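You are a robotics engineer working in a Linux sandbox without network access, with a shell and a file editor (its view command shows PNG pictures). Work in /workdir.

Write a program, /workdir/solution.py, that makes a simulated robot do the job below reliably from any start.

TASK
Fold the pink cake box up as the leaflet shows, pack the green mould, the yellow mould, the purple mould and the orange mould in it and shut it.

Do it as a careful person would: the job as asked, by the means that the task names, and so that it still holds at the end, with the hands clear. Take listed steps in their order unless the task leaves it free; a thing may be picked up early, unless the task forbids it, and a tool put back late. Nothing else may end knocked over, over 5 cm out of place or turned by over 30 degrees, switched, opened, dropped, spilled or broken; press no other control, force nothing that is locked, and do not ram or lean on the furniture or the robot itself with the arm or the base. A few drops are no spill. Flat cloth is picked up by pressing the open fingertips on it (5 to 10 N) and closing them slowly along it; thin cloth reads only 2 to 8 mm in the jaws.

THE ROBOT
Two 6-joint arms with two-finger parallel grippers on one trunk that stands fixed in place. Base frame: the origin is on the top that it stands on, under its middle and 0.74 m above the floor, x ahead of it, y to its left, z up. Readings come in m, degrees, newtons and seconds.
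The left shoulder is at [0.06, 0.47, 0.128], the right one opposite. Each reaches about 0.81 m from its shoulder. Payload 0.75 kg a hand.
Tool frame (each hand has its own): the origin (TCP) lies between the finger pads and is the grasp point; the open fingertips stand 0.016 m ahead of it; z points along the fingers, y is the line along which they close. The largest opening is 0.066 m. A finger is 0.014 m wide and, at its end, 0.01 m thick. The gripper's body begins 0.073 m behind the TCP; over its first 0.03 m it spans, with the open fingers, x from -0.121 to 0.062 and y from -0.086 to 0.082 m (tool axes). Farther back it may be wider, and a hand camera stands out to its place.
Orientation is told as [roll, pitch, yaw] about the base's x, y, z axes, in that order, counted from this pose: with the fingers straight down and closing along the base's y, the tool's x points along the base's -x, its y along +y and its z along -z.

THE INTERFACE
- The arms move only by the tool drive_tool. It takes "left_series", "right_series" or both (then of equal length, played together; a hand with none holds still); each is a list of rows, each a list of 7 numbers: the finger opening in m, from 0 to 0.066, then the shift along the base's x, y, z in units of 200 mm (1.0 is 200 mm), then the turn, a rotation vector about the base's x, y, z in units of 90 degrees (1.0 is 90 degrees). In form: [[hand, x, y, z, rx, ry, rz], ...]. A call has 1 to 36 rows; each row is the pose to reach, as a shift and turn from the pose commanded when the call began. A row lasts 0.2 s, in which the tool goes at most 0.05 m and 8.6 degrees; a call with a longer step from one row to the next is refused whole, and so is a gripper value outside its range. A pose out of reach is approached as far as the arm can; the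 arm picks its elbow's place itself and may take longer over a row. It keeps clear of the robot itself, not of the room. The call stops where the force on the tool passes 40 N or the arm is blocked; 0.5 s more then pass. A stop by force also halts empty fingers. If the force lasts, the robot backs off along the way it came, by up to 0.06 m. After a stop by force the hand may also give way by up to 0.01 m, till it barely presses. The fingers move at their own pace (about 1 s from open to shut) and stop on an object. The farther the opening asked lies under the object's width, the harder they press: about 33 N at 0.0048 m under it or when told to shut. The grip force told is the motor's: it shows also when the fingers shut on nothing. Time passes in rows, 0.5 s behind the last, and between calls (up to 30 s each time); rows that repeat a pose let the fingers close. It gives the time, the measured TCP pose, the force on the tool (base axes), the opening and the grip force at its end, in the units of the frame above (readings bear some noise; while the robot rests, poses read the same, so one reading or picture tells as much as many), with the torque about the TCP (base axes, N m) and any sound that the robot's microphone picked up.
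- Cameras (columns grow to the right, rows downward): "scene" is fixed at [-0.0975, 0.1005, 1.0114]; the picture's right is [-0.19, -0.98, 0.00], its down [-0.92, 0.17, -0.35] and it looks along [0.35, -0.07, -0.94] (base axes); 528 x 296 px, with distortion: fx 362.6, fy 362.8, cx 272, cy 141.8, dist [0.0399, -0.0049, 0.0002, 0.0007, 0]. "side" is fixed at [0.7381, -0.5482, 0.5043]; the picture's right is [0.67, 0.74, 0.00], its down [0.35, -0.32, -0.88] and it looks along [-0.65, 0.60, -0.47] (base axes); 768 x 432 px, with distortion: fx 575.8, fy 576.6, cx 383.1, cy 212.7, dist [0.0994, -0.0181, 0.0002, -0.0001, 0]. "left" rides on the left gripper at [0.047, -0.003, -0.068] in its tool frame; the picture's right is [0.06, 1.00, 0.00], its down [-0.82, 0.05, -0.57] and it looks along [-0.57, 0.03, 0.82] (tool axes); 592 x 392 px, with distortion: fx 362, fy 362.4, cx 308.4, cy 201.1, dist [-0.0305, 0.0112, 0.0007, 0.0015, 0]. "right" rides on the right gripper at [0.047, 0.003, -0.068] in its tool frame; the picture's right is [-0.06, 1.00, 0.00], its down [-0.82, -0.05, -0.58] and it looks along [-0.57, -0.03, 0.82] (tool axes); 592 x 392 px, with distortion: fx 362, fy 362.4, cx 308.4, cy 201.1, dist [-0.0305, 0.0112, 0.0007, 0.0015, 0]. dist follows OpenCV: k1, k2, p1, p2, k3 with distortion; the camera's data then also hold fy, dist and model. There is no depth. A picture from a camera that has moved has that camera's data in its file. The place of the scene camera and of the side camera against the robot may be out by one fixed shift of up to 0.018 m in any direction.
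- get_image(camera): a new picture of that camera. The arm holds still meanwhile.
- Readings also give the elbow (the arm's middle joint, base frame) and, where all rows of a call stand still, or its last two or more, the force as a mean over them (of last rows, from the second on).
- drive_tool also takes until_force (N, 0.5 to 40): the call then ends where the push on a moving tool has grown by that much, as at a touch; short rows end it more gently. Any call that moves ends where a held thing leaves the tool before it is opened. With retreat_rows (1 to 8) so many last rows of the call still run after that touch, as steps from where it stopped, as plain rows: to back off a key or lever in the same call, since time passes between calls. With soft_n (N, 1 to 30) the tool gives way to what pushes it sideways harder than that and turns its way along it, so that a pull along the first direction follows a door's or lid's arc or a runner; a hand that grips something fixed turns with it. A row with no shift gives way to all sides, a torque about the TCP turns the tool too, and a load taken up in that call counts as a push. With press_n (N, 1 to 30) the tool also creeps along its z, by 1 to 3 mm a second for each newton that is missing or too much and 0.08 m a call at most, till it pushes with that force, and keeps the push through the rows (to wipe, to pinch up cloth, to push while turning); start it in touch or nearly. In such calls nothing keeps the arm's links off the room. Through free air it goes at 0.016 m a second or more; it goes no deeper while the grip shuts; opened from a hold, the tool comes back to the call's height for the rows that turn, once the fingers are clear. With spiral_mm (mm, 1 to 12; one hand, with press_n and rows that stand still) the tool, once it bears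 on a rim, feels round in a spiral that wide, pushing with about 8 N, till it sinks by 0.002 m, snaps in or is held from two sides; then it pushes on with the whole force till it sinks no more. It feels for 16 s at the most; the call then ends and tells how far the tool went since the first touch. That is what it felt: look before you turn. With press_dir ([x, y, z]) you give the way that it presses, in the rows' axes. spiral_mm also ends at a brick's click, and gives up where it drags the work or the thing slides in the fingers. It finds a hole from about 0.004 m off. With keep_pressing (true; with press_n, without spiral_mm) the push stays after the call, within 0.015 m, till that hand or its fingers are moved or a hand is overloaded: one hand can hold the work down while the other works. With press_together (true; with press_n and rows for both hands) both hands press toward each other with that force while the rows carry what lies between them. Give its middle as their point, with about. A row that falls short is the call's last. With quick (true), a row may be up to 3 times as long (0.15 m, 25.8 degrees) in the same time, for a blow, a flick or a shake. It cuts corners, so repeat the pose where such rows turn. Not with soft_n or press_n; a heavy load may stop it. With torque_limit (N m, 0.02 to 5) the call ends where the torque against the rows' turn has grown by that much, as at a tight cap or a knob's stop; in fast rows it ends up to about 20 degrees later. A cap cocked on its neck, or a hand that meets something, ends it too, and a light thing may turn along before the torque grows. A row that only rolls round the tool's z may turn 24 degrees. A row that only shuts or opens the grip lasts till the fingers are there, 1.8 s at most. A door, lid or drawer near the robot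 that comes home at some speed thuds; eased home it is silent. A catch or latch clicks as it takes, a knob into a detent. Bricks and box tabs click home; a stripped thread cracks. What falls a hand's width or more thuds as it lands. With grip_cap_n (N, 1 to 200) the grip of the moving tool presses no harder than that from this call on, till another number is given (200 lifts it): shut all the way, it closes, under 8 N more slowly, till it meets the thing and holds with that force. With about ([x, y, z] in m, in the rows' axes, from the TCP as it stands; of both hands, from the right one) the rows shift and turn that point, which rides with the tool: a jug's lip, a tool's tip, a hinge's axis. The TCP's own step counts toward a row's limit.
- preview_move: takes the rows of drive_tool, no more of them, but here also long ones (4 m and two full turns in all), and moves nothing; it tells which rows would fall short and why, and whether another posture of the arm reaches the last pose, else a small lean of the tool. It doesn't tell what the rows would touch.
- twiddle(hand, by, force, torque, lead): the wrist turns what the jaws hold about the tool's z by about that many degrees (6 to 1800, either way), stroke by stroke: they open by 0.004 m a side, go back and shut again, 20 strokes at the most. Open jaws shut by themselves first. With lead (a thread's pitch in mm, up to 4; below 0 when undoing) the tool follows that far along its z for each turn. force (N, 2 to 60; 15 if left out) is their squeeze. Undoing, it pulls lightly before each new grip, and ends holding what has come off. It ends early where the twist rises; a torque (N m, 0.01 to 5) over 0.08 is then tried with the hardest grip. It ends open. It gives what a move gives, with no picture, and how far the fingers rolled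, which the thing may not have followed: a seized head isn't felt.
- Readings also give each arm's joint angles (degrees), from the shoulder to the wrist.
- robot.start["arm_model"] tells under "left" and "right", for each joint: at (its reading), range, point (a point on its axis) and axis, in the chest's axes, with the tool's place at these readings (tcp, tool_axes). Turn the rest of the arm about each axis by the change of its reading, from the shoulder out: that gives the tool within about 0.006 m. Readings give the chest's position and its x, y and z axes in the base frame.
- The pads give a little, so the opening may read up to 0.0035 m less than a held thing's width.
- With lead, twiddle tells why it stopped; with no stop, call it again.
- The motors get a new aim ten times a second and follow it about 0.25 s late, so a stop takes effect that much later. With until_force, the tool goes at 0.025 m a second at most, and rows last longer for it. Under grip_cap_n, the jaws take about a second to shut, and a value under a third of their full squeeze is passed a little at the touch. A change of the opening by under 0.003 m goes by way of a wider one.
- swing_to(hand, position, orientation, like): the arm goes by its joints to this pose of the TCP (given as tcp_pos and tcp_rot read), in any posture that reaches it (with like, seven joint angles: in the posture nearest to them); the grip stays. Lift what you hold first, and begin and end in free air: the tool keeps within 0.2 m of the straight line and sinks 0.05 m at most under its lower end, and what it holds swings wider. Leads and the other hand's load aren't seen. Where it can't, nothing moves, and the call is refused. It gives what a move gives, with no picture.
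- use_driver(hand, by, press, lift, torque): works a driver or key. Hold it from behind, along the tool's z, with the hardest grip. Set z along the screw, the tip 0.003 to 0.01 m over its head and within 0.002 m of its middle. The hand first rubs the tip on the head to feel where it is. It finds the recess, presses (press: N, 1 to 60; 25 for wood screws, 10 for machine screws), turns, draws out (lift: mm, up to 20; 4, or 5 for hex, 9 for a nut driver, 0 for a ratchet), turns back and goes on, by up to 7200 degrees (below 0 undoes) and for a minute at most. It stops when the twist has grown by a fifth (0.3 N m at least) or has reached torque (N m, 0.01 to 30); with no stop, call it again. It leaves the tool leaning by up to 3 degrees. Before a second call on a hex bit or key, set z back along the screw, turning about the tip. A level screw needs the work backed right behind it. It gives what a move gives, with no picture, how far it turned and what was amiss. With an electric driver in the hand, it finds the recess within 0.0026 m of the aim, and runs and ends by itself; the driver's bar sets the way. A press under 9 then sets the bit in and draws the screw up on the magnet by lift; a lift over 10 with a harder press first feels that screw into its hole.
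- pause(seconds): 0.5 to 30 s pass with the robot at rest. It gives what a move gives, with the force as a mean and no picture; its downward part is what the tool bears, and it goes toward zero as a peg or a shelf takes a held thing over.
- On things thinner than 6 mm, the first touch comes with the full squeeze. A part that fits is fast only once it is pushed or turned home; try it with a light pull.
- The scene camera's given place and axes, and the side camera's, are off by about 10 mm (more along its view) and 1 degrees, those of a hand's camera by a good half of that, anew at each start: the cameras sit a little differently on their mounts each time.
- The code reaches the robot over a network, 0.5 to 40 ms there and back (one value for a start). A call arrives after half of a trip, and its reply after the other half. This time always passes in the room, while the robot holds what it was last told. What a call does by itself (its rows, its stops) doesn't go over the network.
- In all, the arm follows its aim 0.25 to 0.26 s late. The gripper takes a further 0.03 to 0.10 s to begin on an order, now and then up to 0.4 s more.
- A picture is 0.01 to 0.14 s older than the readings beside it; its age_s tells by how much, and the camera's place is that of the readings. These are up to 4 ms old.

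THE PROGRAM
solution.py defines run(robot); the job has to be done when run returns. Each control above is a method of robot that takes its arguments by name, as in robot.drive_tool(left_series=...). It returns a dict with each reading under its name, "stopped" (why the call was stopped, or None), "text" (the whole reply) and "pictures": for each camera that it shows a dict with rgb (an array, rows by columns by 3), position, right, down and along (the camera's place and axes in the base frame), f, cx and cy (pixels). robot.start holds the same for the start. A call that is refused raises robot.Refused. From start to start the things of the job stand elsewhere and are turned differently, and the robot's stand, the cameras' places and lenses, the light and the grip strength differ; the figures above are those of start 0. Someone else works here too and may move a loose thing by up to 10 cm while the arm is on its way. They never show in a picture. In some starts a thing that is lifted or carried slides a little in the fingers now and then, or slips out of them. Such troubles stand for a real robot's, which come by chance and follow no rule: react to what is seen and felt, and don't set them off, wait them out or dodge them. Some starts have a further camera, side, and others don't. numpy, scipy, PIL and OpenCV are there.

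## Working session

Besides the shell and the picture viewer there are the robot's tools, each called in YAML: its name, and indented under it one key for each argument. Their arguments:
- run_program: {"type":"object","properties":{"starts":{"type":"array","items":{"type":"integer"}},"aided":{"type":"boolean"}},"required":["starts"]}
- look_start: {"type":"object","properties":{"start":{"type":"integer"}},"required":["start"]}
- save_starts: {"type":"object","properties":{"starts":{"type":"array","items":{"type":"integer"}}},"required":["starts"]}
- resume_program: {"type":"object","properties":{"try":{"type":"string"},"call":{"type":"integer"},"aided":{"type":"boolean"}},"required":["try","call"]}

Start 0 reads:
time: 0.0
left_tcp_pos: [0.3114, 0.4348, 0.2771]
left_tcp_rot: [0.2, 1.0, 0.0]
left_wrist_force: [0.1, -0.1, -0.3]
left_ft_torque: [0.0, -0.05, -0.04]
left_finger_gap: 0.0662
left_finger_force: 0.0
left_joint angles: [8.0, -18.6, 0.0, 99.9, -0.1, 99.8, 8.0]
left_elbow: [0.0199, 0.4737, 0.432]
right_tcp_pos: [0.2868, 0.0145, 0.2023]
right_tcp_rot: [-1.2, 0.7, 0.5]
right_wrist_force: [0.4, 0.0, 0.2]
right_ft_torque: [0.0, 0.01, -0.01]
right_finger_gap: 0.0662
right_finger_force: 0.0
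right_joint angles: [64.9, 49.4, 0.0, 16.1, 0.1, 115.8, 64.4]
right_elbow: [0.1728, -0.2286, 0.2775]
chest position: [0.0001, 0.0, 0.1281]
chest axes: [[1.0, 0.0, 0.0], [0.0, 1.0, 0.0], [0.0, 0.0, 1.0]]
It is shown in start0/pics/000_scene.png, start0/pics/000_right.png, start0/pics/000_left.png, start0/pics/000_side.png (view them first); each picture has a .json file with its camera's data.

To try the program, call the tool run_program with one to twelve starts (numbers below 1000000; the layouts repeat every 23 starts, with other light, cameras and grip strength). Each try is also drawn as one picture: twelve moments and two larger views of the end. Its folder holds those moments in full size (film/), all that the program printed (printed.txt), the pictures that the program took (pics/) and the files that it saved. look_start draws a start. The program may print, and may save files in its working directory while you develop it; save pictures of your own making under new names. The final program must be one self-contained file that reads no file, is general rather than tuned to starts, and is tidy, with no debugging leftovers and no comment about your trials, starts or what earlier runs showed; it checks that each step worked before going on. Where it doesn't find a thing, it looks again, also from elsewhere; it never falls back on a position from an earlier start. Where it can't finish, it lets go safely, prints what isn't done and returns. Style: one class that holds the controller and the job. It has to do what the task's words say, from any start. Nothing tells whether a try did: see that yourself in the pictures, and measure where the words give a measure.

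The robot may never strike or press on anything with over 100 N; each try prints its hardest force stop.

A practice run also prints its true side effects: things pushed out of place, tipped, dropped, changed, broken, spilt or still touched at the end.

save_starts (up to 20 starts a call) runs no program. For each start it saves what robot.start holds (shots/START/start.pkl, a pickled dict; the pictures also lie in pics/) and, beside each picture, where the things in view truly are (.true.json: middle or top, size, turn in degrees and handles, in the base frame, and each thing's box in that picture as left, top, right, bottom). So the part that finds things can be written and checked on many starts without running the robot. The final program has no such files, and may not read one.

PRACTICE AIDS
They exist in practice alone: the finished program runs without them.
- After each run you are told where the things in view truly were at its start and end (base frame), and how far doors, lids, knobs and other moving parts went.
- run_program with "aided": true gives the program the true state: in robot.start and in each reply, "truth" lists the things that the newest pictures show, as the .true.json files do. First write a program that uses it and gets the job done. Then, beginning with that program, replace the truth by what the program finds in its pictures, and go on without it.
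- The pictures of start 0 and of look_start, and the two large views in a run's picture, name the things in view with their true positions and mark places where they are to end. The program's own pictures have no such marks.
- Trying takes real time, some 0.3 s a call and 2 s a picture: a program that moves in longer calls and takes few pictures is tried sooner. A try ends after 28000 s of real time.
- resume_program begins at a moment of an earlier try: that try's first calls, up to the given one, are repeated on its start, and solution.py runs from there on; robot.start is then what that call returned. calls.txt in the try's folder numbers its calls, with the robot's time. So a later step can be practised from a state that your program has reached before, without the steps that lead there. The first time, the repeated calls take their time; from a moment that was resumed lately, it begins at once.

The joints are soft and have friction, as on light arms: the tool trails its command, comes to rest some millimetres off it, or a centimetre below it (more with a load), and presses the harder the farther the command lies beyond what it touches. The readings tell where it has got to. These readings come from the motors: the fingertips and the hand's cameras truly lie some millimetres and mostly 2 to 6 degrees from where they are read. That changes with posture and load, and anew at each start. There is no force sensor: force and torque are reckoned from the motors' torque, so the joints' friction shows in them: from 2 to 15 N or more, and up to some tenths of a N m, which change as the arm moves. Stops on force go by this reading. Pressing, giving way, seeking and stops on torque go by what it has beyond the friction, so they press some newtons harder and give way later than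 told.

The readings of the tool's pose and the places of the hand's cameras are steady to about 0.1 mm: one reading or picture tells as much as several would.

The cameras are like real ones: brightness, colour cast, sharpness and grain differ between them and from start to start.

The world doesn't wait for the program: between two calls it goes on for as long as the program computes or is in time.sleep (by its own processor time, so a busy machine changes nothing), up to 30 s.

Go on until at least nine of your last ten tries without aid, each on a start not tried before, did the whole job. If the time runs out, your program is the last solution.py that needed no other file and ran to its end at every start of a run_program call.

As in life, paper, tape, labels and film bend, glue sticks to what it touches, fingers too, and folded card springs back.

```bash
cd /workdir; ls -laR . | head -100; nproc; free -g
```

```text
.:
total 16
drwxr-xr-x  4 agent agent 4096 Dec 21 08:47 .
drwxr-xr-x 22 root  root  4096 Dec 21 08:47 ..
drwxr-xr-x  2 agent agent 4096 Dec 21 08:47 pics
drwxr-xr-x  3 agent agent 4096 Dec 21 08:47 start0

./pics:
total 8
drwxr-xr-x 2 agent agent 4096 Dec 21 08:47 .
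drwxr-xr-x 4 agent agent 4096 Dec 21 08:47 ..

./start0:
total 12
drwxr-xr-x 3 agent agent 4096 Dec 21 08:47 .
drwxr-xr-x 4 agent agent 4096 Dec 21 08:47 ..
drwxr-xr-x 2 agent agent 4096 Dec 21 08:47 pics

./start0/pics:
total 1220
drwxr-xr-x 2 agent agent   4096 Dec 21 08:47 .
drwxr-xr-x 3 agent agent   4096 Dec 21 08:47 ..
-rw-r--r-- 1 agent agent    276 Jan  1  1970 000_left.json
-rw-r--r-- 1 agent agent 240430 Jan  1  1970 000_left.png
-rw-r--r-- 1 agent agent    278 Jan  1  1970 000_right.json
-rw-r--r-- 1 agent agent 282381 Jan  1  1970 000_right.png
-rw-r--r-- 1 agent agent    278 Jan  1  1970 000_scene.json
-rw-r--r-- 1 agent agent 234806 Jan  1  1970 000_scene.png
-rw-r--r-- 1 agent agent    276 Jan  1  1970 000_side.json
-rw-r--r-- 1 agent agent 461697 Jan  1  1970 000_side.png
2
               total        used        free      shared  buff/cache   available
Mem:               3           0           3           0           0           3
Swap:              0           0           0
```

View /workdir/start0/pics/000_scene.png

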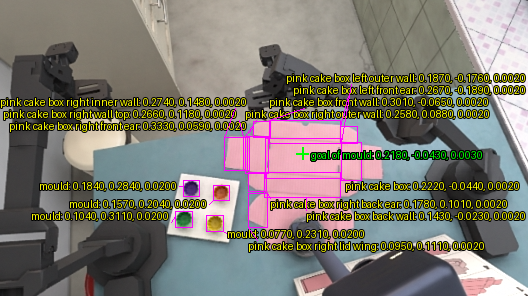

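View /workdir/start0/pics/000_right.png

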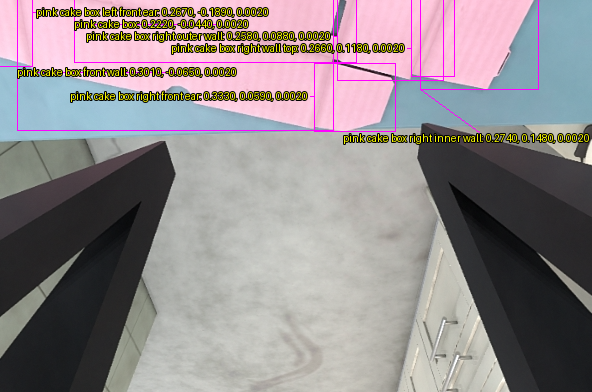

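View /workdir/start0/pics/000_left.png

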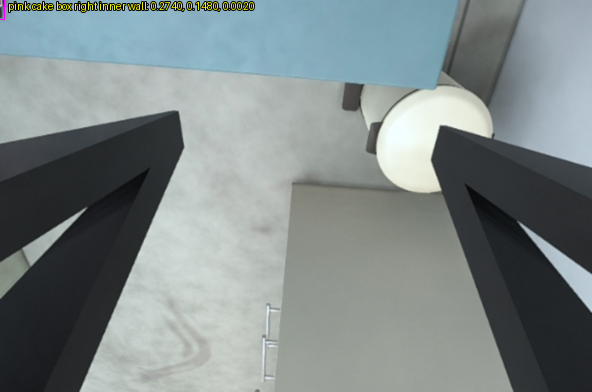

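View /workdir/start0/pics/000_side.png

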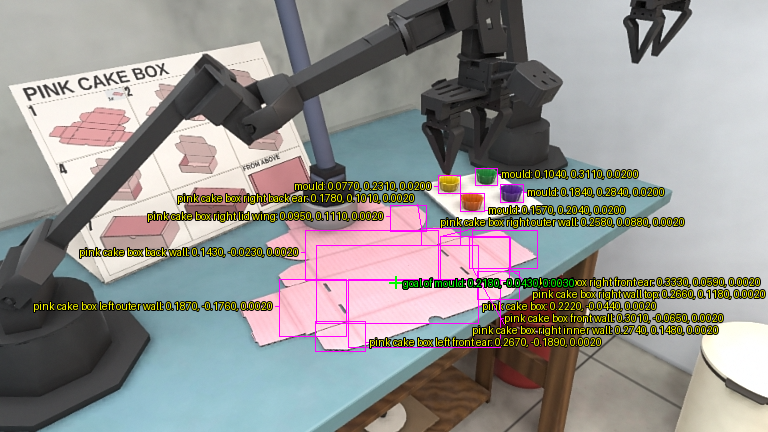

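save_starts:
  starts: [0,1,2,3,4,5,6,7,8,9,10,11]

```text
shots/0: start.pkl, pics/000_scene.true.json, pics/000_right.true.json, pics/000_left.true.json, pics/000_side.true.json
shots/1: start.pkl, pics/000_scene.true.json, pics/000_right.true.json, pics/000_left.true.json, pics/000_side.true.json
shots/2: start.pkl, pics/000_scene.true.json, pics/000_right.true.json, pics/000_left.true.json, pics/000_side.true.json
shots/3: start.pkl, pics/000_scene.true.json, pics/000_right.true.json, pics/000_left.true.json, pics/000_side.true.json
shots/4: start.pkl, pics/000_scene.true.json, pics/000_right.true.json, pics/000_left.true.json, pics/000_side.true.json
shots/5: start.pkl, pics/000_scene.true.json, pics/000_right.true.json, pics/000_left.true.json, pics/000_side.true.json
shots/6: start.pkl, pics/000_scene.true.json, pics/000_right.true.json, pics/000_left.true.json, pics/000_side.true.json
shots/7: start.pkl, pics/000_scene.true.json, pics/000_right.true.json, pics/000_left.true.json, pics/000_side.true.json
shots/8: start.pkl, pics/000_scene.true.json, pics/000_right.true.json, pics/000_left.true.json, pics/000_side.true.json
shots/9: start.pkl, pics/000_scene.true.json, pics/000_right.true.json, pics/000_left.true.json, pics/000_side.true.json
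shots/10: start.pkl, pics/000_scene.true.json, pics/000_right.true.json, pics/000_left.true.json, pics/000_side.true.json
shots/11: start.pkl, pics/000_scene.true.json, pics/000_right.true.json, pics/000_left.true.json, pics/000_side.true.json
```

```bash
cd /workdir; cat start0/pics/*.json; python3 -V; pip list 2>/dev/null | head -80
```

```text
{"position": [0.2652, 0.4314, 0.3462], "right": [-0.0588, 0.9983, 0.0046], "down": [0.8274, 0.0462, 0.5597], "along": [0.5585, 0.0367, -0.8287], "f": 362.0, "cx": 308.4, "cy": 201.1, "fy": 362.4, "dist": [-0.0305, 0.0112, 0.0007, 0.0015, 0], "model": "radial", "age_s": 0.054}{"position": [0.2405, 0.0182, 0.2712], "right": [0.0514, 0.9985, -0.0223], "down": [0.8241, -0.0298, 0.5657], "along": [0.5642, -0.0474, -0.8243], "f": 362.0, "cx": 308.4, "cy": 201.1, "fy": 362.4, "dist": [-0.0305, 0.0112, 0.0007, 0.0015, 0], "model": "radial", "age_s": 0.037}{"position": [-0.0975, 0.1005, 1.0114], "right": [-0.1858, -0.9826, 0.0], "down": [-0.9198, 0.1739, -0.3518], "along": [0.3456, -0.0653, -0.9361], "f": 362.6, "cx": 272.0, "cy": 141.8, "fy": 362.8, "dist": [0.0399, -0.0049, 0.0002, 0.0007, 0], "model": "radial", "age_s": 0.042}{"position": [0.7381, -0.5482, 0.5043], "right": [0.6749, 0.7379, 0.0], "down": [0.3461, -0.3166, -0.8832], "along": [-0.6517, 0.596, -0.4691], "f": 575.8, "cx": 383.1, "cy": 212.7, "fy": 576.6, "dist": [0.0994, -0.0181, 0.0002, -0.0001, 0], "model": "radial", "age_s": 0.052}Python 3.13.15
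```

```bash
cd /workdir; ls shots/0 shots/0/pics; cat shots/0/pics/000_scene.true.json; echo; cat shots/0/pics/000_side.true.json; echo; python3 -c "
import pickle,pprint
d=pickle.load(open('shots/0/start.pkl','rb'))
for k,v in d.items():
    if k=='pictures':
        for c,p in v.items(): print(c,{a:(b.shape if hasattr(b,'shape') else b) for a,b in p.items()})
    else: print(k, v)
"; python3 -c "
import cv2,scipy,numpy,PIL;print(cv2.__version__,scipy.__version__,numpy.__version__,PIL.__version__)
import pkgutil;print([m.name for m in pkgutil.iter_modules() if 'site-packages' in str(m.module_finder)])"
```

```text
shots/0:
pics
start.pkl

shots/0/pics:
000_left.json
000_left.png
000_left.true.json
000_right.json
000_right.png
000_right.true.json
000_scene.json
000_scene.png
000_scene.true.json
000_side.json
000_side.png
000_side.true.json
{"time_s": 0.0, "things": [{"name": "pink cake box", "centre": [0.222, -0.044, 0.002], "size": [0.216, 0.108, 0.003], "yaw": 75.0, "tilt": 0, "foot_top_z": [0.0, 0.003], "box": [265, 138, 341, 178]}, {"name": "mould", "centre": [0.104, 0.311, 0.02], "size": [0.043, 0.043, 0.021], "yaw": -109.0, "tilt": 0, "foot_top_z": [0.01, 0.031], "box": [175, 211, 192, 227]}, {"name": "pink cake box inside", "top": [0.218, -0.043, 0.003], "size": [0.172, 0.081], "yaw": 75.0}, {"name": "mould", "centre": [0.077, 0.231, 0.02], "size": [0.043, 0.043, 0.021], "yaw": -102.0, "tilt": 0, "foot_top_z": [0.01, 0.031], "box": [206, 215, 223, 231]}, {"name": "mould", "centre": [0.184, 0.284, 0.02], "size": [0.043, 0.043, 0.021], "yaw": -95.0, "tilt": 0, "foot_top_z": [0.01, 0.031], "box": [183, 180, 199, 196]}, {"name": "mould", "centre": [0.157, 0.204, 0.02], "size": [0.043, 0.043, 0.021], "yaw": -88.0, "tilt": 0, "foot_top_z": [0.01, 0.031], "box": [213,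 185, 229, 200]}, {"name": "pink cake box right front ear", "centre": [0.333, 0.059, 0.002], "handles": [[0.334, 0.078, 0.002]], "moves": "turns", "axis": [0.97, -0.26, 0.0], "pivot": [0.329, 0.036, 0.002], "now": -0.0, "shut_open": [90.0, 0.0], "box": [253, 121, 270, 137]}, {"name": "pink cake box right outer wall", "centre": [0.258, 0.088, 0.002], "moves": "turns", "axis": [0.97, -0.26, 0.0], "pivot": [0.25, 0.06, 0.002], "now": -0.0, "shut_open": [90.0, 0.0], "box": [245, 136, 268, 173]}, {"name": "pink cake box front wall", "centre": [0.301, -0.065, 0.002], "moves": "turns", "axis": [-0.26, -0.97, 0.0], "pivot": [0.274, -0.058, 0.002], "now": -0.0, "shut_open": [90.0, 0.0], "box": [269, 120, 340, 143]}, {"name": "pink cake box right wall top", "centre": [0.266, 0.118, 0.002], "moves": "turns", "axis": [0.97, -0.26, 0.0], "pivot": [0.265, 0.114, 0.002], "now": 0.0, "shut_open": [90.0, 0.0], "box": [243, 137, 249, 170]}, {"name": "pink cake box right inner wall", "centre": [0.274, 0.148, 0.002], "handles": [[0.279, 0.167, 0.002]], "moves": "turns", "axis": [0.97, -0.26, 0.0], "pivot": [0.267, 0.121, 0.002], "now": 0.0, "shut_open": [90.0, 0.0], "box": [224, 137, 247, 170]}, {"name": "pink cake box right back ear", "centre": [0.178, 0.101, 0.002], "handles": [[0.186, 0.118, 0.002]], "moves": "turns", "axis": [0.97, -0.26, 0.0], "pivot": [0.17, 0.079, 0.002], "now": 0.0, "shut_open": [90.0, 0.0], "box": [248, 172, 266, 191]}, {"name": "pink cake box back wall", "centre": [0.143, -0.023, 0.002], "moves": "turns", "axis": [0.26, 0.97, 0.0], "pivot": [0.17, -0.03, 0.002], "now": -0.0, "shut_open": [90.0, 0.0], "box": [264, 172, 340, 197]}, {"name": "pink cake box left front ear", "centre": [0.267, -0.189, 0.002], "handles": [[0.258, -0.206, 0.002]], "moves": "turns", "axis":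 [-0.97, 0.26, 0.0], "pivot": [0.275, -0.167, 0.002], "now": -0.0, "shut_open": [90.0, 0.0], "box": [340, 126, 357, 143]}, {"name": "pink cake box right lid wing", "centre": [0.095, 0.111, 0.002], "handles": [[0.089, 0.132, 0.002]], "moves": "turns", "axis": [0.97, -0.26, 0.0], "pivot": [0.092, 0.091, 0.002], "now": 0.0, "shut_open": [90.0, 0.0], "box": [248, 193, 267, 227]}, {"name": "pink cake box left outer wall", "centre": [0.187, -0.176, 0.002], "moves": "turns", "axis": [-0.97, 0.26, 0.0], "pivot": [0.194, -0.149, 0.002], "now": -0.0, "shut_open": [90.0, 0.0], "box": [341, 142, 361, 180]}]}
{"time_s": 0.0, "things": [{"name": "pink cake box", "centre": [0.222, -0.044, 0.002], "size": [0.216, 0.108, 0.003], "yaw": 75.0, "tilt": 0, "foot_top_z": [0.0, 0.003], "box": [316, 245, 478, 323]}, {"name": "mould", "centre": [0.104, 0.311, 0.02], "size": [0.043, 0.043, 0.021], "yaw": -109.0, "tilt": 0, "foot_top_z": [0.01, 0.031], "box": [475, 168, 497, 185]}, {"name": "pink cake box inside", "top": [0.218, -0.043, 0.003], "size": [0.172, 0.081], "yaw": 75.0}, {"name": "mould", "centre": [0.077, 0.231, 0.02], "size": [0.043, 0.043, 0.021], "yaw": -102.0, "tilt": 0, "foot_top_z": [0.01, 0.031], "box": [438, 175, 460, 193]}, {"name": "mould", "centre": [0.184, 0.284, 0.02], "size": [0.043, 0.043, 0.021], "yaw": -95.0, "tilt": 0, "foot_top_z": [0.01, 0.031], "box": [500, 184, 523, 202]}, {"name": "mould", "centre": [0.157, 0.204, 0.02], "size": [0.043, 0.043, 0.021], "yaw": -88.0, "tilt": 0, "foot_top_z": [0.01, 0.031], "box": [460, 193, 484, 211]}, {"name": "pink cake box right front ear", "centre": [0.333, 0.059, 0.002], "handles": [[0.334, 0.078, 0.002]], "moves": "turns", "axis": [0.97, -0.26, 0.0], "pivot": [0.329, 0.036, 0.002], "now": -0.0, "shut_open": [90.0, 0.0], "box":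 [477, 271, 519, 299]}, {"name": "pink cake box right outer wall", "centre": [0.258, 0.088, 0.002], "moves": "turns", "axis": [0.97, -0.26, 0.0], "pivot": [0.25, 0.06, 0.002], "now": -0.0, "shut_open": [90.0, 0.0], "box": [440, 236, 509, 280]}, {"name": "pink cake box front wall", "centre": [0.301, -0.065, 0.002], "moves": "turns", "axis": [-0.26, -0.97, 0.0], "pivot": [0.274, -0.058, 0.002], "now": -0.0, "shut_open": [90.0, 0.0], "box": [348, 279, 500, 347]}, {"name": "pink cake box right wall top", "centre": [0.266, 0.118, 0.002], "moves": "turns", "axis": [0.97, -0.26, 0.0], "pivot": [0.265, 0.114, 0.002], "now": 0.0, "shut_open": [90.0, 0.0], "box": [469, 237, 510, 268]}, {"name": "pink cake box right inner wall", "centre": [0.274, 0.148, 0.002], "handles": [[0.279, 0.167, 0.002]], "moves": "turns", "axis": [0.97, -0.26, 0.0], "pivot": [0.267, 0.121, 0.002], "now": 0.0, "shut_open": [90.0, 0.0], "box": [472, 230, 537, 268]}, {"name": "pink cake box right back ear", "centre": [0.178, 0.101, 0.002], "handles": [[0.186, 0.118, 0.002]], "moves": "turns", "axis": [0.97, -0.26, 0.0], "pivot": [0.17, 0.079, 0.002], "now": 0.0, "shut_open": [90.0, 0.0], "box": [421, 228, 460, 245]}, {"name": "pink cake box back wall", "centre": [0.143, -0.023, 0.002], "moves": "turns", "axis": [0.26, 0.97, 0.0], "pivot": [0.17, -0.03, 0.002], "now": -0.0, "shut_open": [90.0, 0.0], "box": [305, 230, 438, 280]}, {"name": "pink cake box left front ear", "centre": [0.267, -0.189, 0.002], "handles": [[0.258, -0.206, 0.002]], "moves": "turns", "axis": [-0.97, 0.26, 0.0], "pivot": [0.275, -0.167, 0.002], "now": -0.0, "shut_open": [90.0, 0.0], "box": [315, 321, 365, 351]}, {"name": "pink cake box right lid wing", "centre": [0.095, 0.111, 0.002], "handles": [[0.089, 0.132, 0.002]], "moves": "turns",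 "axis": [0.97, -0.26, 0.0], "pivot": [0.092, 0.091, 0.002], "now": 0.0, "shut_open": [90.0, 0.0], "box": [390, 205, 426, 231]}, {"name": "pink cake box left outer wall", "centre": [0.187, -0.176, 0.002], "moves": "turns", "axis": [-0.97, 0.26, 0.0], "pivot": [0.194, -0.149, 0.002], "now": -0.0, "shut_open": [90.0, 0.0], "box": [279, 279, 346, 336]}]}
stopped None
text time: 0.0
left_tcp_pos: [0.3114, 0.4348, 0.2771]
left_tcp_rot: [0.2, 1.0, 0.0]
left_wrist_force: [0.1, -0.1, -0.3]
left_ft_torque: [0.0, -0.05, -0.04]
left_finger_gap: 0.0662
left_finger_force: 0.0
left_joint angles: [8.0, -18.6, 0.0, 99.9, -0.1, 99.8, 8.0]
left_elbow: [0.0199, 0.4737, 0.432]
right_tcp_pos: [0.2868, 0.0145, 0.2023]
right_tcp_rot: [-1.2, 0.7, 0.5]
right_wrist_force: [0.4, 0.0, 0.2]
right_ft_torque: [0.0, 0.01, -0.01]
right_finger_gap: 0.0662
right_finger_force: 0.0
right_joint angles: [64.9, 49.4, 0.0, 16.1, 0.1, 115.8, 64.4]
right_elbow: [0.1728, -0.2286, 0.2775]
chest position: [0.0001, 0.0, 0.1281]
chest axes: [[1.0, 0.0, 0.0], [0.0, 1.0, 0.0], [0.0, 0.0, 1.0]]
time 0.0
left_tcp_pos [0.3114, 0.4348, 0.2771]
left_tcp_rot [0.2, 1.0, 0.0]
left_wrist_force [0.1, -0.1, -0.3]
left_ft_torque [0.0, -0.05, -0.04]
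left_finger_gap 0.0662
left_finger_force 0.0
left_joint angles [8.0, -18.6, 0.0, 99.9, -0.1, 99.8, 8.0]
left_elbow [0.0199, 0.4737, 0.432]
right_tcp_pos [0.2868, 0.0145, 0.2023]
right_tcp_rot [-1.2, 0.7, 0.5]
right_wrist_force [0.4, 0.0, 0.2]
right_ft_torque [0.0, 0.01, -0.01]
right_finger_gap 0.0662
right_finger_force 0.0
right_joint angles [64.9, 49.4, 0.0, 16.1, 0.1, 115.8, 64.4]
right_elbow [0.1728, -0.2286, 0.2775]
chest position [0.0001, 0.0, 0.1281]
chest axes [[1.0, 0.0, 0.0], [0.0, 1.0, 0.0], [0.0, 0.0, 1.0]]
scene {'position': (3,), 'right': (3,), 'down': (3,), 'along': (3,), 'f': 362.6, 'cx': 272.0, 'cy': 141.8, 'fy': 362.8, 'dist': (5,), 'model': 'radial', 'age_s': 0.042, 'rgb': (296, 528, 3)}
right {'position': (3,), 'right': (3,), 'down': (3,), 'along': (3,), 'f': 362.0, 'cx': 308.4, 'cy': 201.1, 'fy': 362.4, 'dist': (5,), 'model': 'radial', 'age_s': 0.037, 'rgb': (392, 592, 3)}
left {'position': (3,), 'right': (3,), 'down': (3,), 'along': (3,), 'f': 362.0, 'cx': 308.4, 'cy': 201.1, 'fy': 362.4, 'dist': (5,), 'model': 'radial', 'age_s': 0.054, 'rgb': (392, 592, 3)}
side {'position': (3,), 'right': (3,), 'down': (3,), 'along': (3,), 'f': 575.8, 'cx': 383.1, 'cy': 212.7, 'fy': 576.6, 'dist': (5,), 'model': 'radial', 'age_s': 0.052, 'rgb': (432, 768, 3)}
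arm_model {'left': {'at': [8.03, -18.56, 0.0, 99.85, -0.07, 99.8, 7.97], 'range': [[-175.0, 175.0], [-104.0, 70.0], [0.0, 0.0], [2.0, 178.0], [-175.0, 175.0], [-105.0, 126.0], [-175.0, 175.0]], 'point': [[0.06, 0.47, -0.048], [0.06, 0.47, 0.0], [0.06, 0.47, 0.0], [0.0213, 0.4755, 0.3034], [0.2171, 0.4478, 0.3337], [0.315, 0.434, 0.3488], [0.313, 0.4344, 0.2441]], 'axis': [[0.0, 0.0, -1.0], [0.1397, 0.9902, 0.0], [0.0, 0.0, 0.0], [0.1397, 0.9902, 0.0], [-0.9788, 0.1381, -0.1515], [0.1395, 0.9902, 0.0013], [0.0186, -0.0039, 0.9998]], 'slides': [False, False, False, False, False, False, False], 'tcp': [0.3113, 0.4348, 0.1491], 'tool_axes': [[-0.9998, 0.0, 0.0178], [0.0001, 1.0, 0.0039], [-0.0178, 0.0039, -0.9998]]}, 'right': {'at': [64.9, 49.43, 0.0, 16.12, 0.11, 115.84, 64.39], 'range': [[-175.0, 175.0], [-104.0, 70.0], [0.0, 0.0], [2.0, 178.0], [-175.0, 175.0], [-105.0, 126.0], [-175.0, 175.0]], 'point': [[0.06, -0.47, -0.048], [0.06, -0.47, 0.0], [0.06, -0.47, 0.0], [0.1731, -0.2286, 0.1499], [0.2503, -0.0637, 0.2327], [0.2889, 0.0188, 0.274], [0.2877, 0.0165, 0.1693]], 'axis': [[0.0, 0.0, 1.0], [-0.9056, 0.4242, 0.0], [0.0, 0.0, 0.0], [-0.9056, 0.4242, 0.0], [0.3862, 0.8244, 0.4138], [-0.9059, 0.4234, 0.0018], [-0.012, -0.0213, -0.9997]], 'slides': [False, False, False, False, False, False, False], 'tcp': [0.2866, 0.0145, 0.0743], 'tool_axes': [[-0.9999, -0.0088, 0.0114], [-0.009, 0.9997, -0.0212], [-0.0112, -0.0213, -0.9997]]}}
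4.12.0 1.16.1 2.3.5 12.3.0
['OpenGL', 'PIL', 'absl', 'etils', 'fsspec', 'glfw', 'importlib_resources', 'mujoco', 'numpy', 'scipy', 'typing_extensions', 'zipp']
```

save_starts:
  starts: [12,13,14,15,16,17,18,19,20,21,22]

```text
shots/12: start.pkl, pics/000_scene.true.json, pics/000_right.true.json, pics/000_left.true.json, pics/000_side.true.json
shots/13: start.pkl, pics/000_scene.true.json, pics/000_right.true.json, pics/000_left.true.json, pics/000_side.true.json
shots/14: start.pkl, pics/000_scene.true.json, pics/000_right.true.json, pics/000_left.true.json, pics/000_side.true.json
shots/15: start.pkl, pics/000_scene.true.json, pics/000_right.true.json, pics/000_left.true.json, pics/000_side.true.json
shots/16: start.pkl, pics/000_scene.true.json, pics/000_right.true.json, pics/000_left.true.json, pics/000_side.true.json
shots/17: start.pkl, pics/000_scene.true.json, pics/000_right.true.json, pics/000_left.true.json, pics/000_side.true.json
shots/18: start.pkl, pics/000_scene.true.json, pics/000_right.true.json, pics/000_left.true.json, pics/000_side.true.json
shots/19: start.pkl, pics/000_scene.true.json, pics/000_right.true.json, pics/000_left.true.json, pics/000_side.true.json
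shots/20: start.pkl, pics/000_scene.true.json, pics/000_right.true.json, pics/000_left.true.json, pics/000_side.true.json
shots/21: start.pkl, pics/000_scene.true.json, pics/000_right.true.json, pics/000_left.true.json, pics/000_side.true.json
shots/22: start.pkl, pics/000_scene.true.json, pics/000_right.true.json, pics/000_left.true.json, pics/000_side.true.json
```

```bash
cd /workdir; mkdir -p tmp; cat > tmp/mont.py <<'E'
import pickle, numpy as np, cv2, json, glob
ims=[]
for s in range(23):
    d=pickle.load(open(f'shots/{s}/start.pkl','rb'))
    im=d['scene']['rgb'][:,:,::-1].copy()
    cv2.putText(im,str(s),(5,20),0,0.7,(0,0,255),2)
    im=cv2.resize(im,(528,296))
    ims.append(im)
    th={}
    for f in glob.glob(f'shots/{s}/pics/*.true.json'):
        for t in json.load(open(f))['things']:
            th.setdefault(t['name'],[])
            if t.get('centre') not in [x.get('centre') for x in th[t['name']]]: th[t['name']].append(t)
    b=th['pink cake box'][0]
    print(s,'side' in d, d['scene']['rgb'].shape, d['right']['rgb'].shape, b['centre'],b['size'],b['yaw'],[m['centre'] for m in th['mould']],th['mould'][0]['size'], d['left_tcp_pos'], d['right_tcp_pos'], d['chest position'], d['scene']['position'])
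ims.append(np.zeros_like(ims[0]))
for k in range(2):
    rows=[np.hstack(ims[k*12+r*3:k*12+r*3+3]) for r in range(4)]
    cv2.imwrite(f'tmp/m{k}.png',np.vstack(rows))
E
python3 tmp/mont.py
```

```text
Traceback (most recent call last):
  File "/workdir/tmp/mont.py", line 5, in <module>
    im=d['scene']['rgb'][:,:,::-1].copy()
       ~^^^^^^^^^
KeyError: 'scene'
```

View /workdir/tmp/m0.png

```text
The path /workdir/tmp/m0.png does not exist. Please provide a valid path.
```

View /workdir/tmp/m1.png

```text
The path /workdir/tmp/m1.png does not exist. Please provide a valid path.
```

```bash
cd /workdir; python3 -c "
import pickle
d=pickle.load(open('shots/0/start.pkl','rb')); print(d.keys(), d['pictures'].keys())"; sed -i "s/d\['scene'\]/d['pictures']['scene']/g; s/d\['right'\]/d['pictures']['right']/g; s/'side' in d,/'side' in d['pictures'],/" tmp/mont.py; python3 tmp/mont.py
```

```text
dict_keys(['stopped', 'text', 'time', 'left_tcp_pos', 'left_tcp_rot', 'left_wrist_force', 'left_ft_torque', 'left_finger_gap', 'left_finger_force', 'left_joint angles', 'left_elbow', 'right_tcp_pos', 'right_tcp_rot', 'right_wrist_force', 'right_ft_torque', 'right_finger_gap', 'right_finger_force', 'right_joint angles', 'right_elbow', 'chest position', 'chest axes', 'pictures', 'arm_model']) dict_keys(['scene', 'right', 'left', 'side'])
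0 True (296, 528, 3) (392, 592, 3) [0.222, -0.044, 0.002] [0.216, 0.108, 0.003] 75.0 [[0.104, 0.311, 0.02], [0.077, 0.231, 0.02], [0.184, 0.284, 0.02], [0.157, 0.204, 0.02]] [0.043, 0.043, 0.021] [0.3114, 0.4348, 0.2771] [0.2868, 0.0145, 0.2023] [0.0001, 0.0, 0.1281] [-0.0975  0.1005  1.0114]
1 True (296, 528, 3) (392, 592, 3) [0.217, -0.036, 0.002] [0.216, 0.108, 0.003] 126.0 [[0.157, 0.227, 0.02], [0.22, 0.282, 0.02], [0.101, 0.289, 0.02], [0.164, 0.345, 0.02]] [0.043, 0.043, 0.021] [0.3082, 0.3469, 0.3175] [0.2867, 0.003, 0.2033] [-0.0, -0.0001, 0.128] [ 0.4901 -0.2609  1.267 ]
2 True (296, 528, 3) (392, 592, 3) [0.183, -0.108, 0.002] [0.216, 0.108, 0.003] 117.0 [[0.136, 0.221, 0.02], [0.22, 0.225, 0.02], [0.132, 0.305, 0.02], [0.215, 0.309, 0.02]] [0.043, 0.043, 0.021] [0.2954, 0.3743, 0.2956] [0.2875, 0.0132, 0.2056] [0.0, 0.0, 0.1279] [ 0.601  -0.0339  1.3047]
3 True (296, 528, 3) (392, 592, 3) [0.189, -0.058, 0.002] [0.216, 0.108, 0.003] 99.0 [[0.146, 0.341, 0.021], [0.082, 0.287, 0.021], [0.2, 0.277, 0.021], [0.136, 0.223, 0.021]] [0.043, 0.043, 0.021] [0.3112, 0.3891, 0.3198] [0.3947, -0.4696, 0.2024] [0.0001, -0.0001, 0.128] [ 0.3707 -0.0841  1.0576]
4 True (296, 528, 3) (392, 592, 3) [0.21, -0.105, 0.002] [0.216, 0.108, 0.003] 67.0 [[0.106, 0.249, 0.02], [0.137, 0.171, 0.02], [0.184, 0.28, 0.02], [0.215, 0.202, 0.02]] [0.043, 0.043, 0.021] [0.3846, 0.4565, 0.2767] [0.3945, -0.4703, 0.2022] [0.0001, 0.0001, 0.128] [ 0.5273 -0.0537  1.0403]
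5 True (296, 528, 3) (392, 592, 3) [0.211, -0.067, 0.002] [0.216, 0.108, 0.003] 57.0 [[0.189, 0.268, 0.02], [0.272, 0.255, 0.02], [0.202, 0.351, 0.02], [0.285, 0.338, 0.02]] [0.043, 0.043, 0.021] [0.3236, 0.4525, 0.2345] [0.3948, -0.4702, 0.2023] [-0.0002, -0.0001, 0.1279] [0.4486 0.2114 1.03  ]
6 True (296, 528, 3) (392, 592, 3) [0.188, -0.077, 0.002] [0.216, 0.108, 0.003] 118.0 [[0.248, 0.32, 0.02], [0.164, 0.315, 0.02], [0.253, 0.236, 0.02], [0.169, 0.231, 0.02]] [0.043, 0.043, 0.021] [0.3001, 0.3321, 0.2611] [0.3946, -0.4701, 0.2021] [0.0002, -0.0002, 0.1281] [0.2854 0.1872 1.0602]
7 True (296, 528, 3) (392, 592, 3) [0.22, -0.085, 0.002] [0.216, 0.108, 0.003] 117.0 [[0.264, 0.313, 0.02], [0.323, 0.372, 0.02], [0.205, 0.373, 0.02], [0.264, 0.432, 0.02]] [0.043, 0.043, 0.021] [0.2859, 0.3058, 0.3173] [0.3946, -0.4696, 0.202] [-0.0001, 0.0002, 0.1279] [ 0.4166 -0.2549  1.0683]
8 True (296, 528, 3) (392, 592, 3) [0.189, -0.118, 0.002] [0.216, 0.108, 0.003] 89.0 [[0.048, 0.302, 0.02], [0.01, 0.227, 0.02], [0.123, 0.264, 0.02], [0.085, 0.189, 0.02]] [0.043, 0.043, 0.021] [0.2722, 0.3832, 0.3026] [0.3948, -0.4706, 0.2023] [0.0, 0.0001, 0.1281] [ 0.0463 -0.0466  1.0924]
9 True (296, 528, 3) (392, 592, 3) [0.29, 0.056, 0.002] [0.216, 0.108, 0.003] 105.0 [[0.124, 0.333, 0.021], [0.042, 0.313, 0.021], [0.143, 0.251, 0.021], [0.062, 0.231, 0.021]] [0.043, 0.043, 0.021] [0.378, 0.4311, 0.2987] [0.3946, -0.4704, 0.2019] [-0.0002, -0.0001, 0.1279] [0.4539 0.136  1.0416]
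10 True (296, 528, 3) (392, 592, 3) [0.185, -0.127, 0.002] [0.216, 0.108, 0.003] 64.0 [[0.166, 0.24, 0.02], [0.192, 0.32, 0.02], [0.086, 0.266, 0.02], [0.112, 0.346, 0.02]] [0.043, 0.043, 0.021] [0.2916, 0.3663, 0.2715] [0.3949, -0.4698, 0.2023] [0.0001, 0.0001, 0.128] [0.433  0.0042 1.0365]
11 True (296, 528, 3) (392, 592, 3) [0.222, -0.118, 0.002] [0.216, 0.108, 0.003] 89.0 [[0.07, 0.339, 0.02], [0.017, 0.274, 0.02], [0.135, 0.286, 0.02], [0.083, 0.221, 0.02]] [0.043, 0.043, 0.021] [0.3262, 0.3552, 0.2379] [0.3948, -0.4695, 0.2023] [-0.0, -0.0001, 0.1281] [ 0.4849 -0.0017  1.0121]
12 True (296, 528, 3) (392, 592, 3) [0.156, -0.022, 0.002] [0.216, 0.108, 0.003] 106.0 [[0.108, 0.334, 0.021], [0.024, 0.344, 0.021], [0.098, 0.251, 0.021], [0.014, 0.261, 0.021]] [0.043, 0.043, 0.021] [0.3173, 0.3894, 0.2933] [0.3967, -0.4694, 0.2879] [0.0, -0.0001, 0.1281] [0.3126 0.02   1.1013]
13 True (296, 528, 3) (392, 592, 3) [0.189, -0.049, 0.002] [0.216, 0.108, 0.003] 67.0 [[0.214, 0.351, 0.02], [0.148, 0.299, 0.02], [0.266, 0.285, 0.02], [0.2, 0.233, 0.02]] [0.043, 0.043, 0.021] [0.3107, 0.4126, 0.2324] [0.2868, 0.006, 0.2027] [0.0003, -0.0002, 0.128] [0.3805 0.0796 1.0163]
14 True (296, 528, 3) (392, 592, 3) [0.159, -0.149, 0.002] [0.216, 0.108, 0.003] 53.0 [[0.094, 0.223, 0.02], [0.134, 0.297, 0.02], [0.02, 0.263, 0.02], [0.06, 0.337, 0.02]] [0.043, 0.043, 0.021] [0.3732, 0.3999, 0.2874] [0.3948, -0.4693, 0.2019] [-0.0, -0.0001, 0.128] [ 0.5037 -0.3559  1.353 ]
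15 True (296, 528, 3) (392, 592, 3) [0.245, -0.081, 0.002] [0.216, 0.108, 0.003] 79.0 [[0.057, 0.333, 0.02], [0.044, 0.25, 0.02], [0.14, 0.319, 0.02], [0.127, 0.237, 0.02]] [0.043, 0.043, 0.021] [0.3726, 0.4452, 0.2806] [0.2869, 0.0023, 0.2028] [0.0002, -0.0, 0.1282] [-0.01    0.1247  1.0337]
16 True (296, 528, 3) (392, 592, 3) [0.166, -0.018, 0.002] [0.216, 0.108, 0.003] 71.0 [[0.0, 0.26, 0.02], [0.074, 0.221, 0.02], [0.039, 0.334, 0.02], [0.113, 0.296, 0.02]] [0.043, 0.043, 0.021] [0.335, 0.3982, 0.3137] [0.2875, 0.011, 0.2045] [-0.0001, -0.0001, 0.1281] [0.0468 0.1017 0.9845]
17 True (296, 528, 3) (392, 592, 3) [0.242, -0.057, 0.002] [0.216, 0.108, 0.003] 114.0 [[0.198, 0.243, 0.02], [0.281, 0.232, 0.02], [0.209, 0.326, 0.02], [0.292, 0.315, 0.02]] [0.043, 0.043, 0.021] [0.286, 0.3067, 0.3308] [0.2871, 0.008, 0.2026] [0.0002, 0.0, 0.1279] [ 0.3156 -0.0842  1.0299]
18 True (296, 528, 3) (392, 592, 3) [0.268, 0.026, 0.002] [0.216, 0.108, 0.003] 77.0 [[0.207, 0.257, 0.02], [0.218, 0.34, 0.02], [0.124, 0.267, 0.02], [0.134, 0.351, 0.02]] [0.043, 0.043, 0.021] [0.3564, 0.4557, 0.2385] [0.3948, -0.4704, 0.2025] [-0.0, -0.0, 0.1279] [0.6433 0.1663 1.355 ]
19 True (296, 528, 3) (392, 592, 3) [0.249, -0.083, 0.002] [0.216, 0.108, 0.003] 126.0 [[0.016, 0.231, 0.02], [0.041, 0.15, 0.02], [0.096, 0.256, 0.02], [0.121, 0.176, 0.02]] [0.043, 0.043, 0.021] [0.3482, 0.4434, 0.2947] [0.3947, -0.4698, 0.2022] [0.0002, -0.0001, 0.128] [ 0.4637 -0.0181  1.0501]
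20 True (296, 528, 3) (392, 592, 3) [0.209, -0.101, 0.002] [0.216, 0.108, 0.003] 81.0 [[0.012, 0.239, 0.02], [0.024, 0.156, 0.02], [0.095, 0.251, 0.02], [0.107, 0.168, 0.02]] [0.043, 0.043, 0.021] [0.3017, 0.4367, 0.3123] [0.3947, -0.4693, 0.2022] [-0.0001, -0.0001, 0.1281] [0.3359 0.022  1.0839]
21 True (296, 528, 3) (392, 592, 3) [0.194, -0.116, 0.002] [0.216, 0.108, 0.003] 99.0 [[0.068, 0.169, 0.02], [0.122, 0.233, 0.02], [0.004, 0.224, 0.02], [0.059, 0.287, 0.02]] [0.043, 0.043, 0.021] [0.3632, 0.4519, 0.2401] [0.3942, -0.4697, 0.2019] [-0.0, 0.0, 0.1279] [ 0.5692 -0.1208  1.3897]
22 True (296, 528, 3) (392, 592, 3) [0.195, -0.073, 0.002] [0.216, 0.108, 0.003] 118.0 [[0.166, 0.288, 0.02], [0.211, 0.218, 0.02], [0.236, 0.333, 0.02], [0.281, 0.263, 0.02]] [0.043, 0.043, 0.021] [0.2631, 0.3885, 0.3047] [0.3948, -0.4697, 0.2021] [-0.0001, -0.0001, 0.1281] [ 0.3423 -0.175   1.0406]
```

View /workdir/tmp/m0.png

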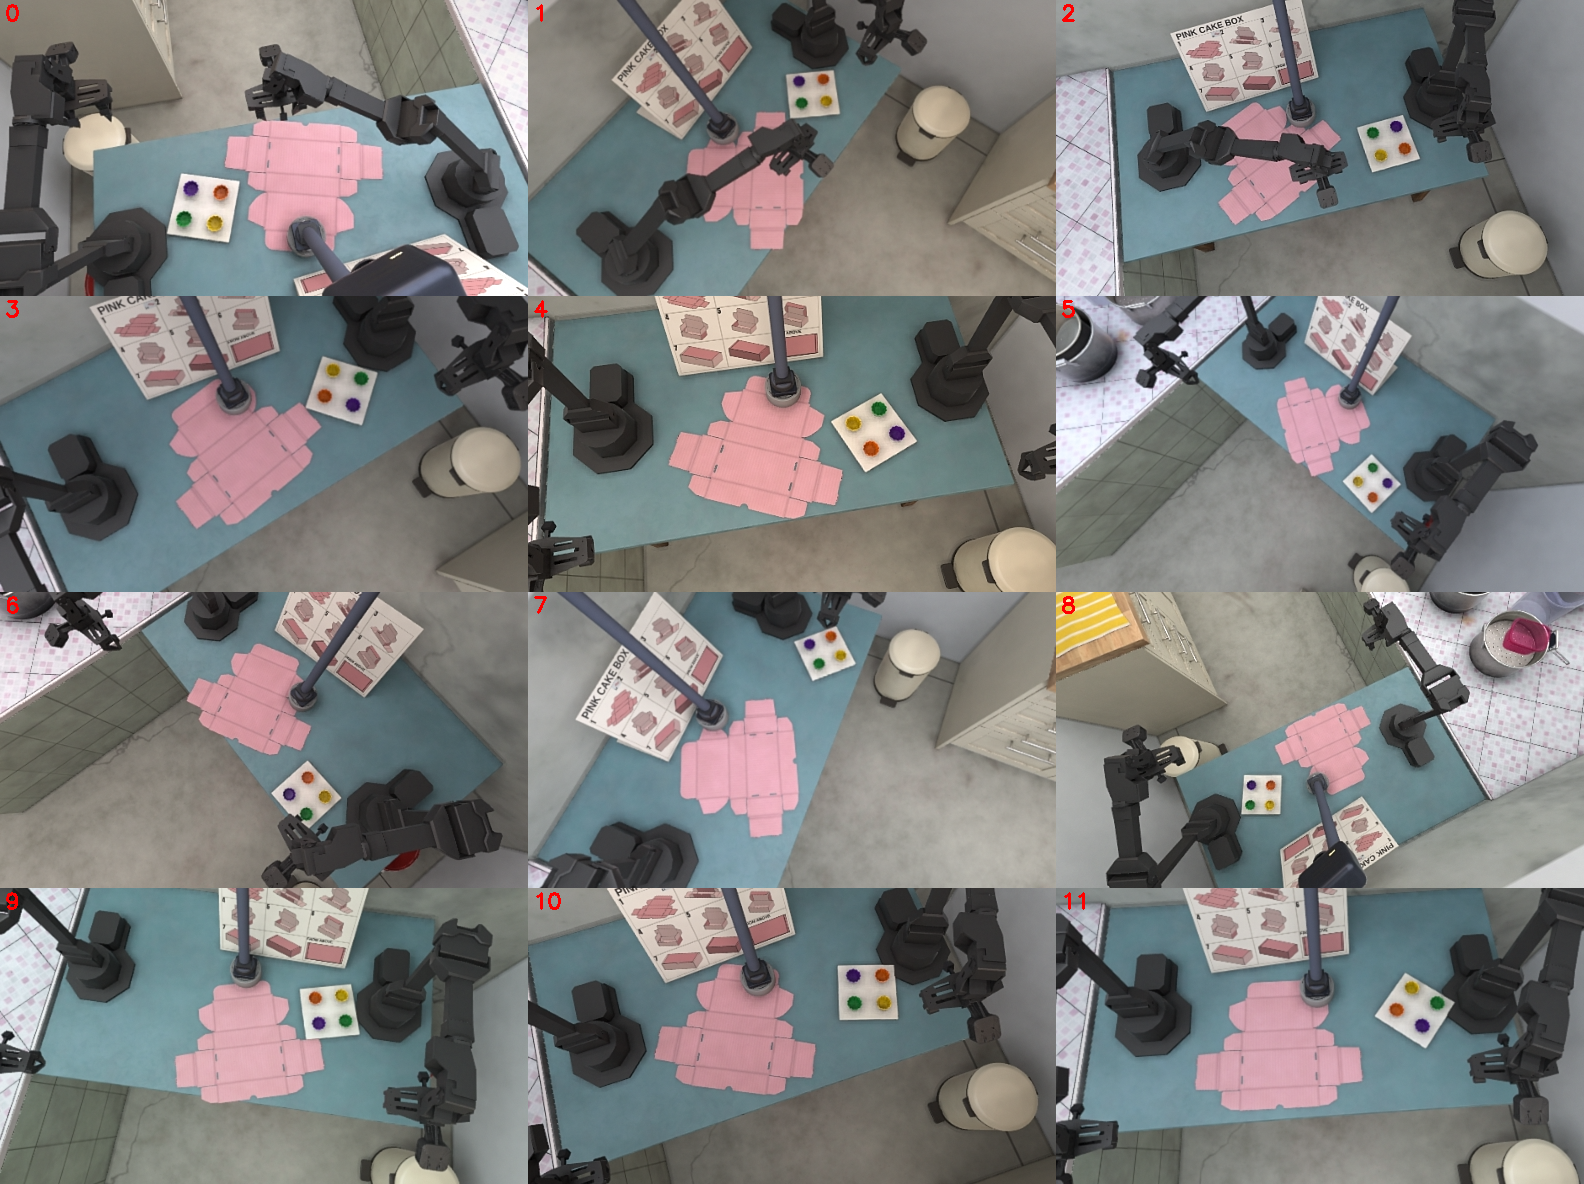

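View /workdir/tmp/m1.png

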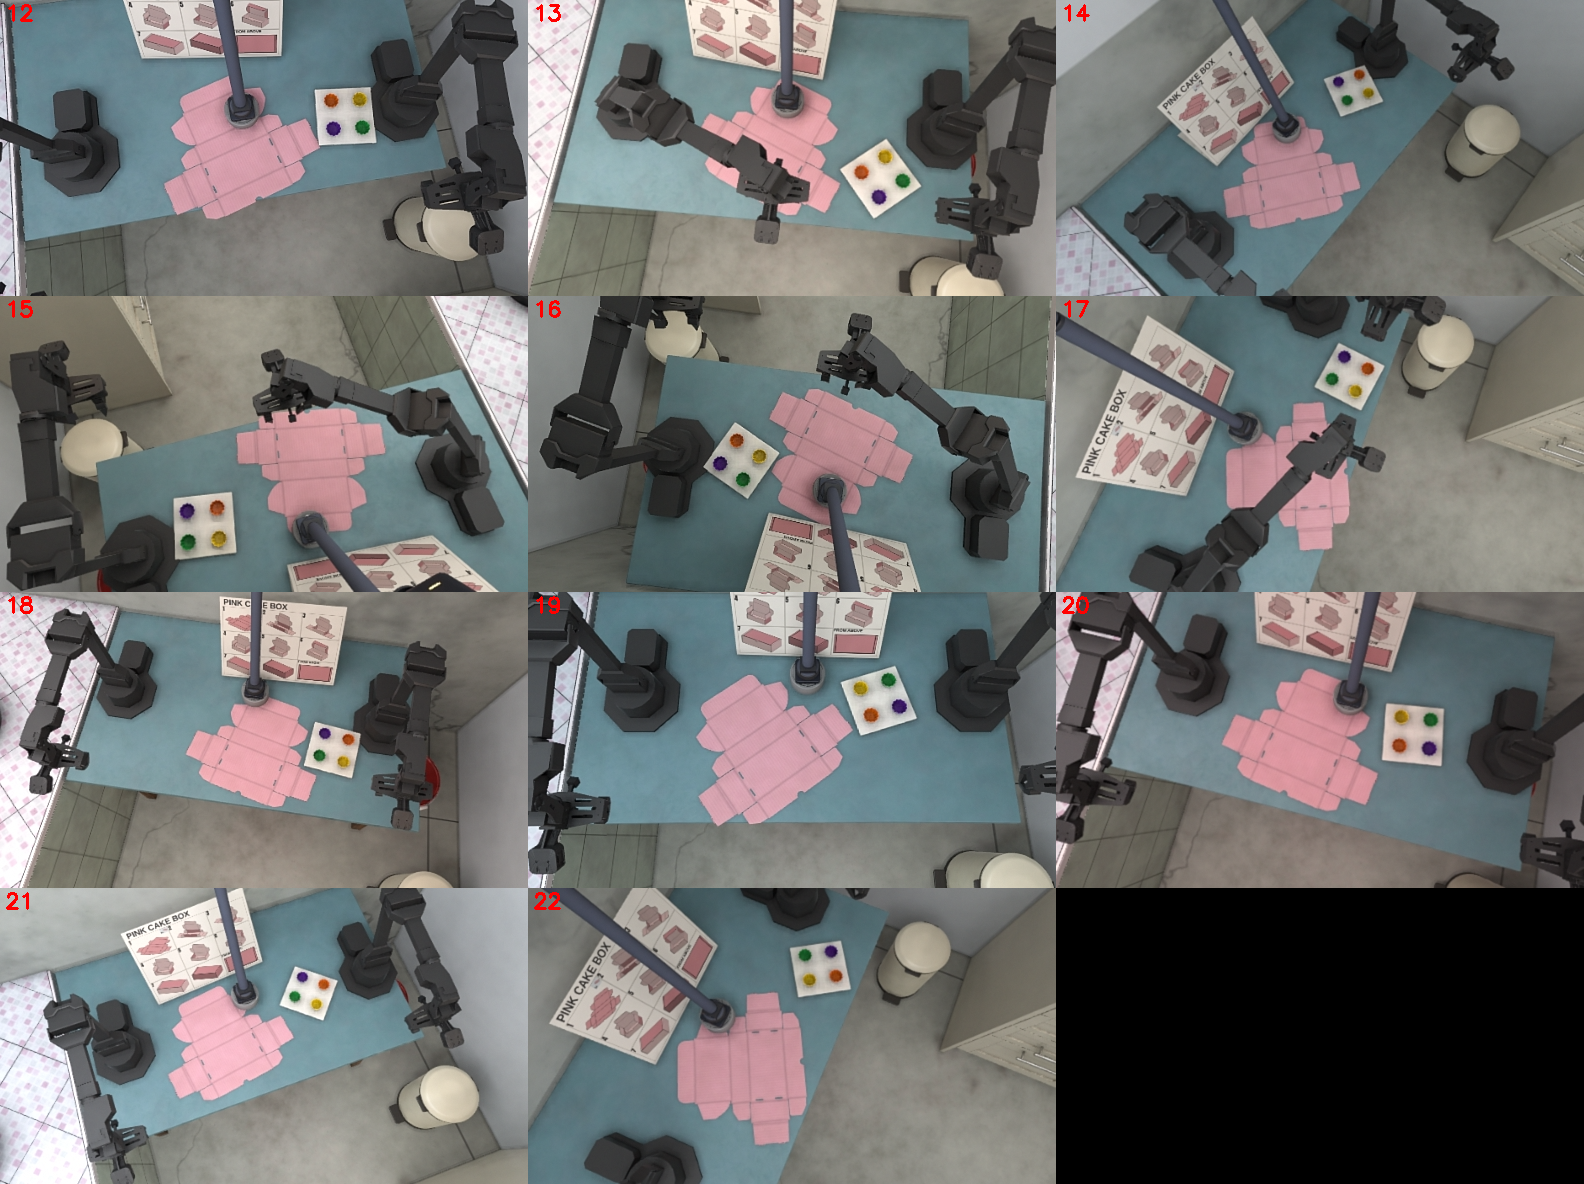

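```bash
cd /workdir; cat > tmp/mont2.py <<'E'
import pickle, numpy as np, cv2, json, glob
ims=[]
for s in range(23):
    d=pickle.load(open(f'shots/{s}/start.pkl','rb'))
    p=d['pictures']['side']
    im=p['rgb'][:,:,::-1].copy()
    print(s,im.shape,p['position'],p['f'])
    cv2.putText(im,str(s),(5,20),0,0.7,(0,0,255),2)
    im=cv2.resize(im,(528,296),interpolation=cv2.INTER_AREA)
    ims.append(im)
ims.append(np.zeros_like(ims[0]))
for k in range(2):
    rows=[np.hstack(ims[k*12+r*3:k*12+r*3+3]) for r in range(4)]
    cv2.imwrite(f'tmp/m{k}.png',np.vstack(rows))
E
python3 tmp/mont2.py
```

```text
0 (432, 768, 3) [ 0.7381 -0.5482  0.5043] 575.8
1 (432, 768, 3) [ 0.927  -0.8316  0.3847] 575.8
2 (432, 768, 3) [ 0.8541 -0.9338  0.4711] 575.8
3 (432, 768, 3) [0.6084 0.736  0.3099] 575.8
4 (432, 768, 3) [0.6249 0.799  0.3204] 575.8
5 (432, 768, 3) [0.7674 0.6691 0.4473] 575.8
6 (432, 768, 3) [0.4475 0.7897 0.4165] 575.8
7 (432, 768, 3) [0.8388 0.6988 0.388 ] 575.8
8 (432, 768, 3) [0.6583 0.6947 0.3337] 575.8
9 (432, 768, 3) [ 0.9826 -0.9091  0.6512] 575.8
10 (432, 768, 3) [0.9414 0.8355 0.6044] 575.8
11 (432, 768, 3) [ 0.4725 -0.8609  0.4064] 575.8
12 (432, 768, 3) [0.7996 0.5543 0.4226] 575.8
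13 (432, 768, 3) [ 0.5308 -0.6784  0.4289] 575.8
14 (432, 768, 3) [0.6775 0.6869 0.3948] 575.8
15 (432, 768, 3) [0.7523 0.7203 0.3911] 575.8
16 (432, 768, 3) [0.7531 0.5682 0.4108] 575.8
17 (432, 768, 3) [0.5221 0.7735 0.5062] 575.8
18 (432, 768, 3) [ 0.8432 -0.5773  0.5222] 575.8
19 (432, 768, 3) [0.5236 0.8273 0.3263] 575.8
20 (432, 768, 3) [ 1.0183 -0.9087  0.51  ] 575.8
21 (432, 768, 3) [0.7323 0.7091 0.3661] 575.8
22 (432, 768, 3) [0.5576 0.7596 0.3232] 575.8
```

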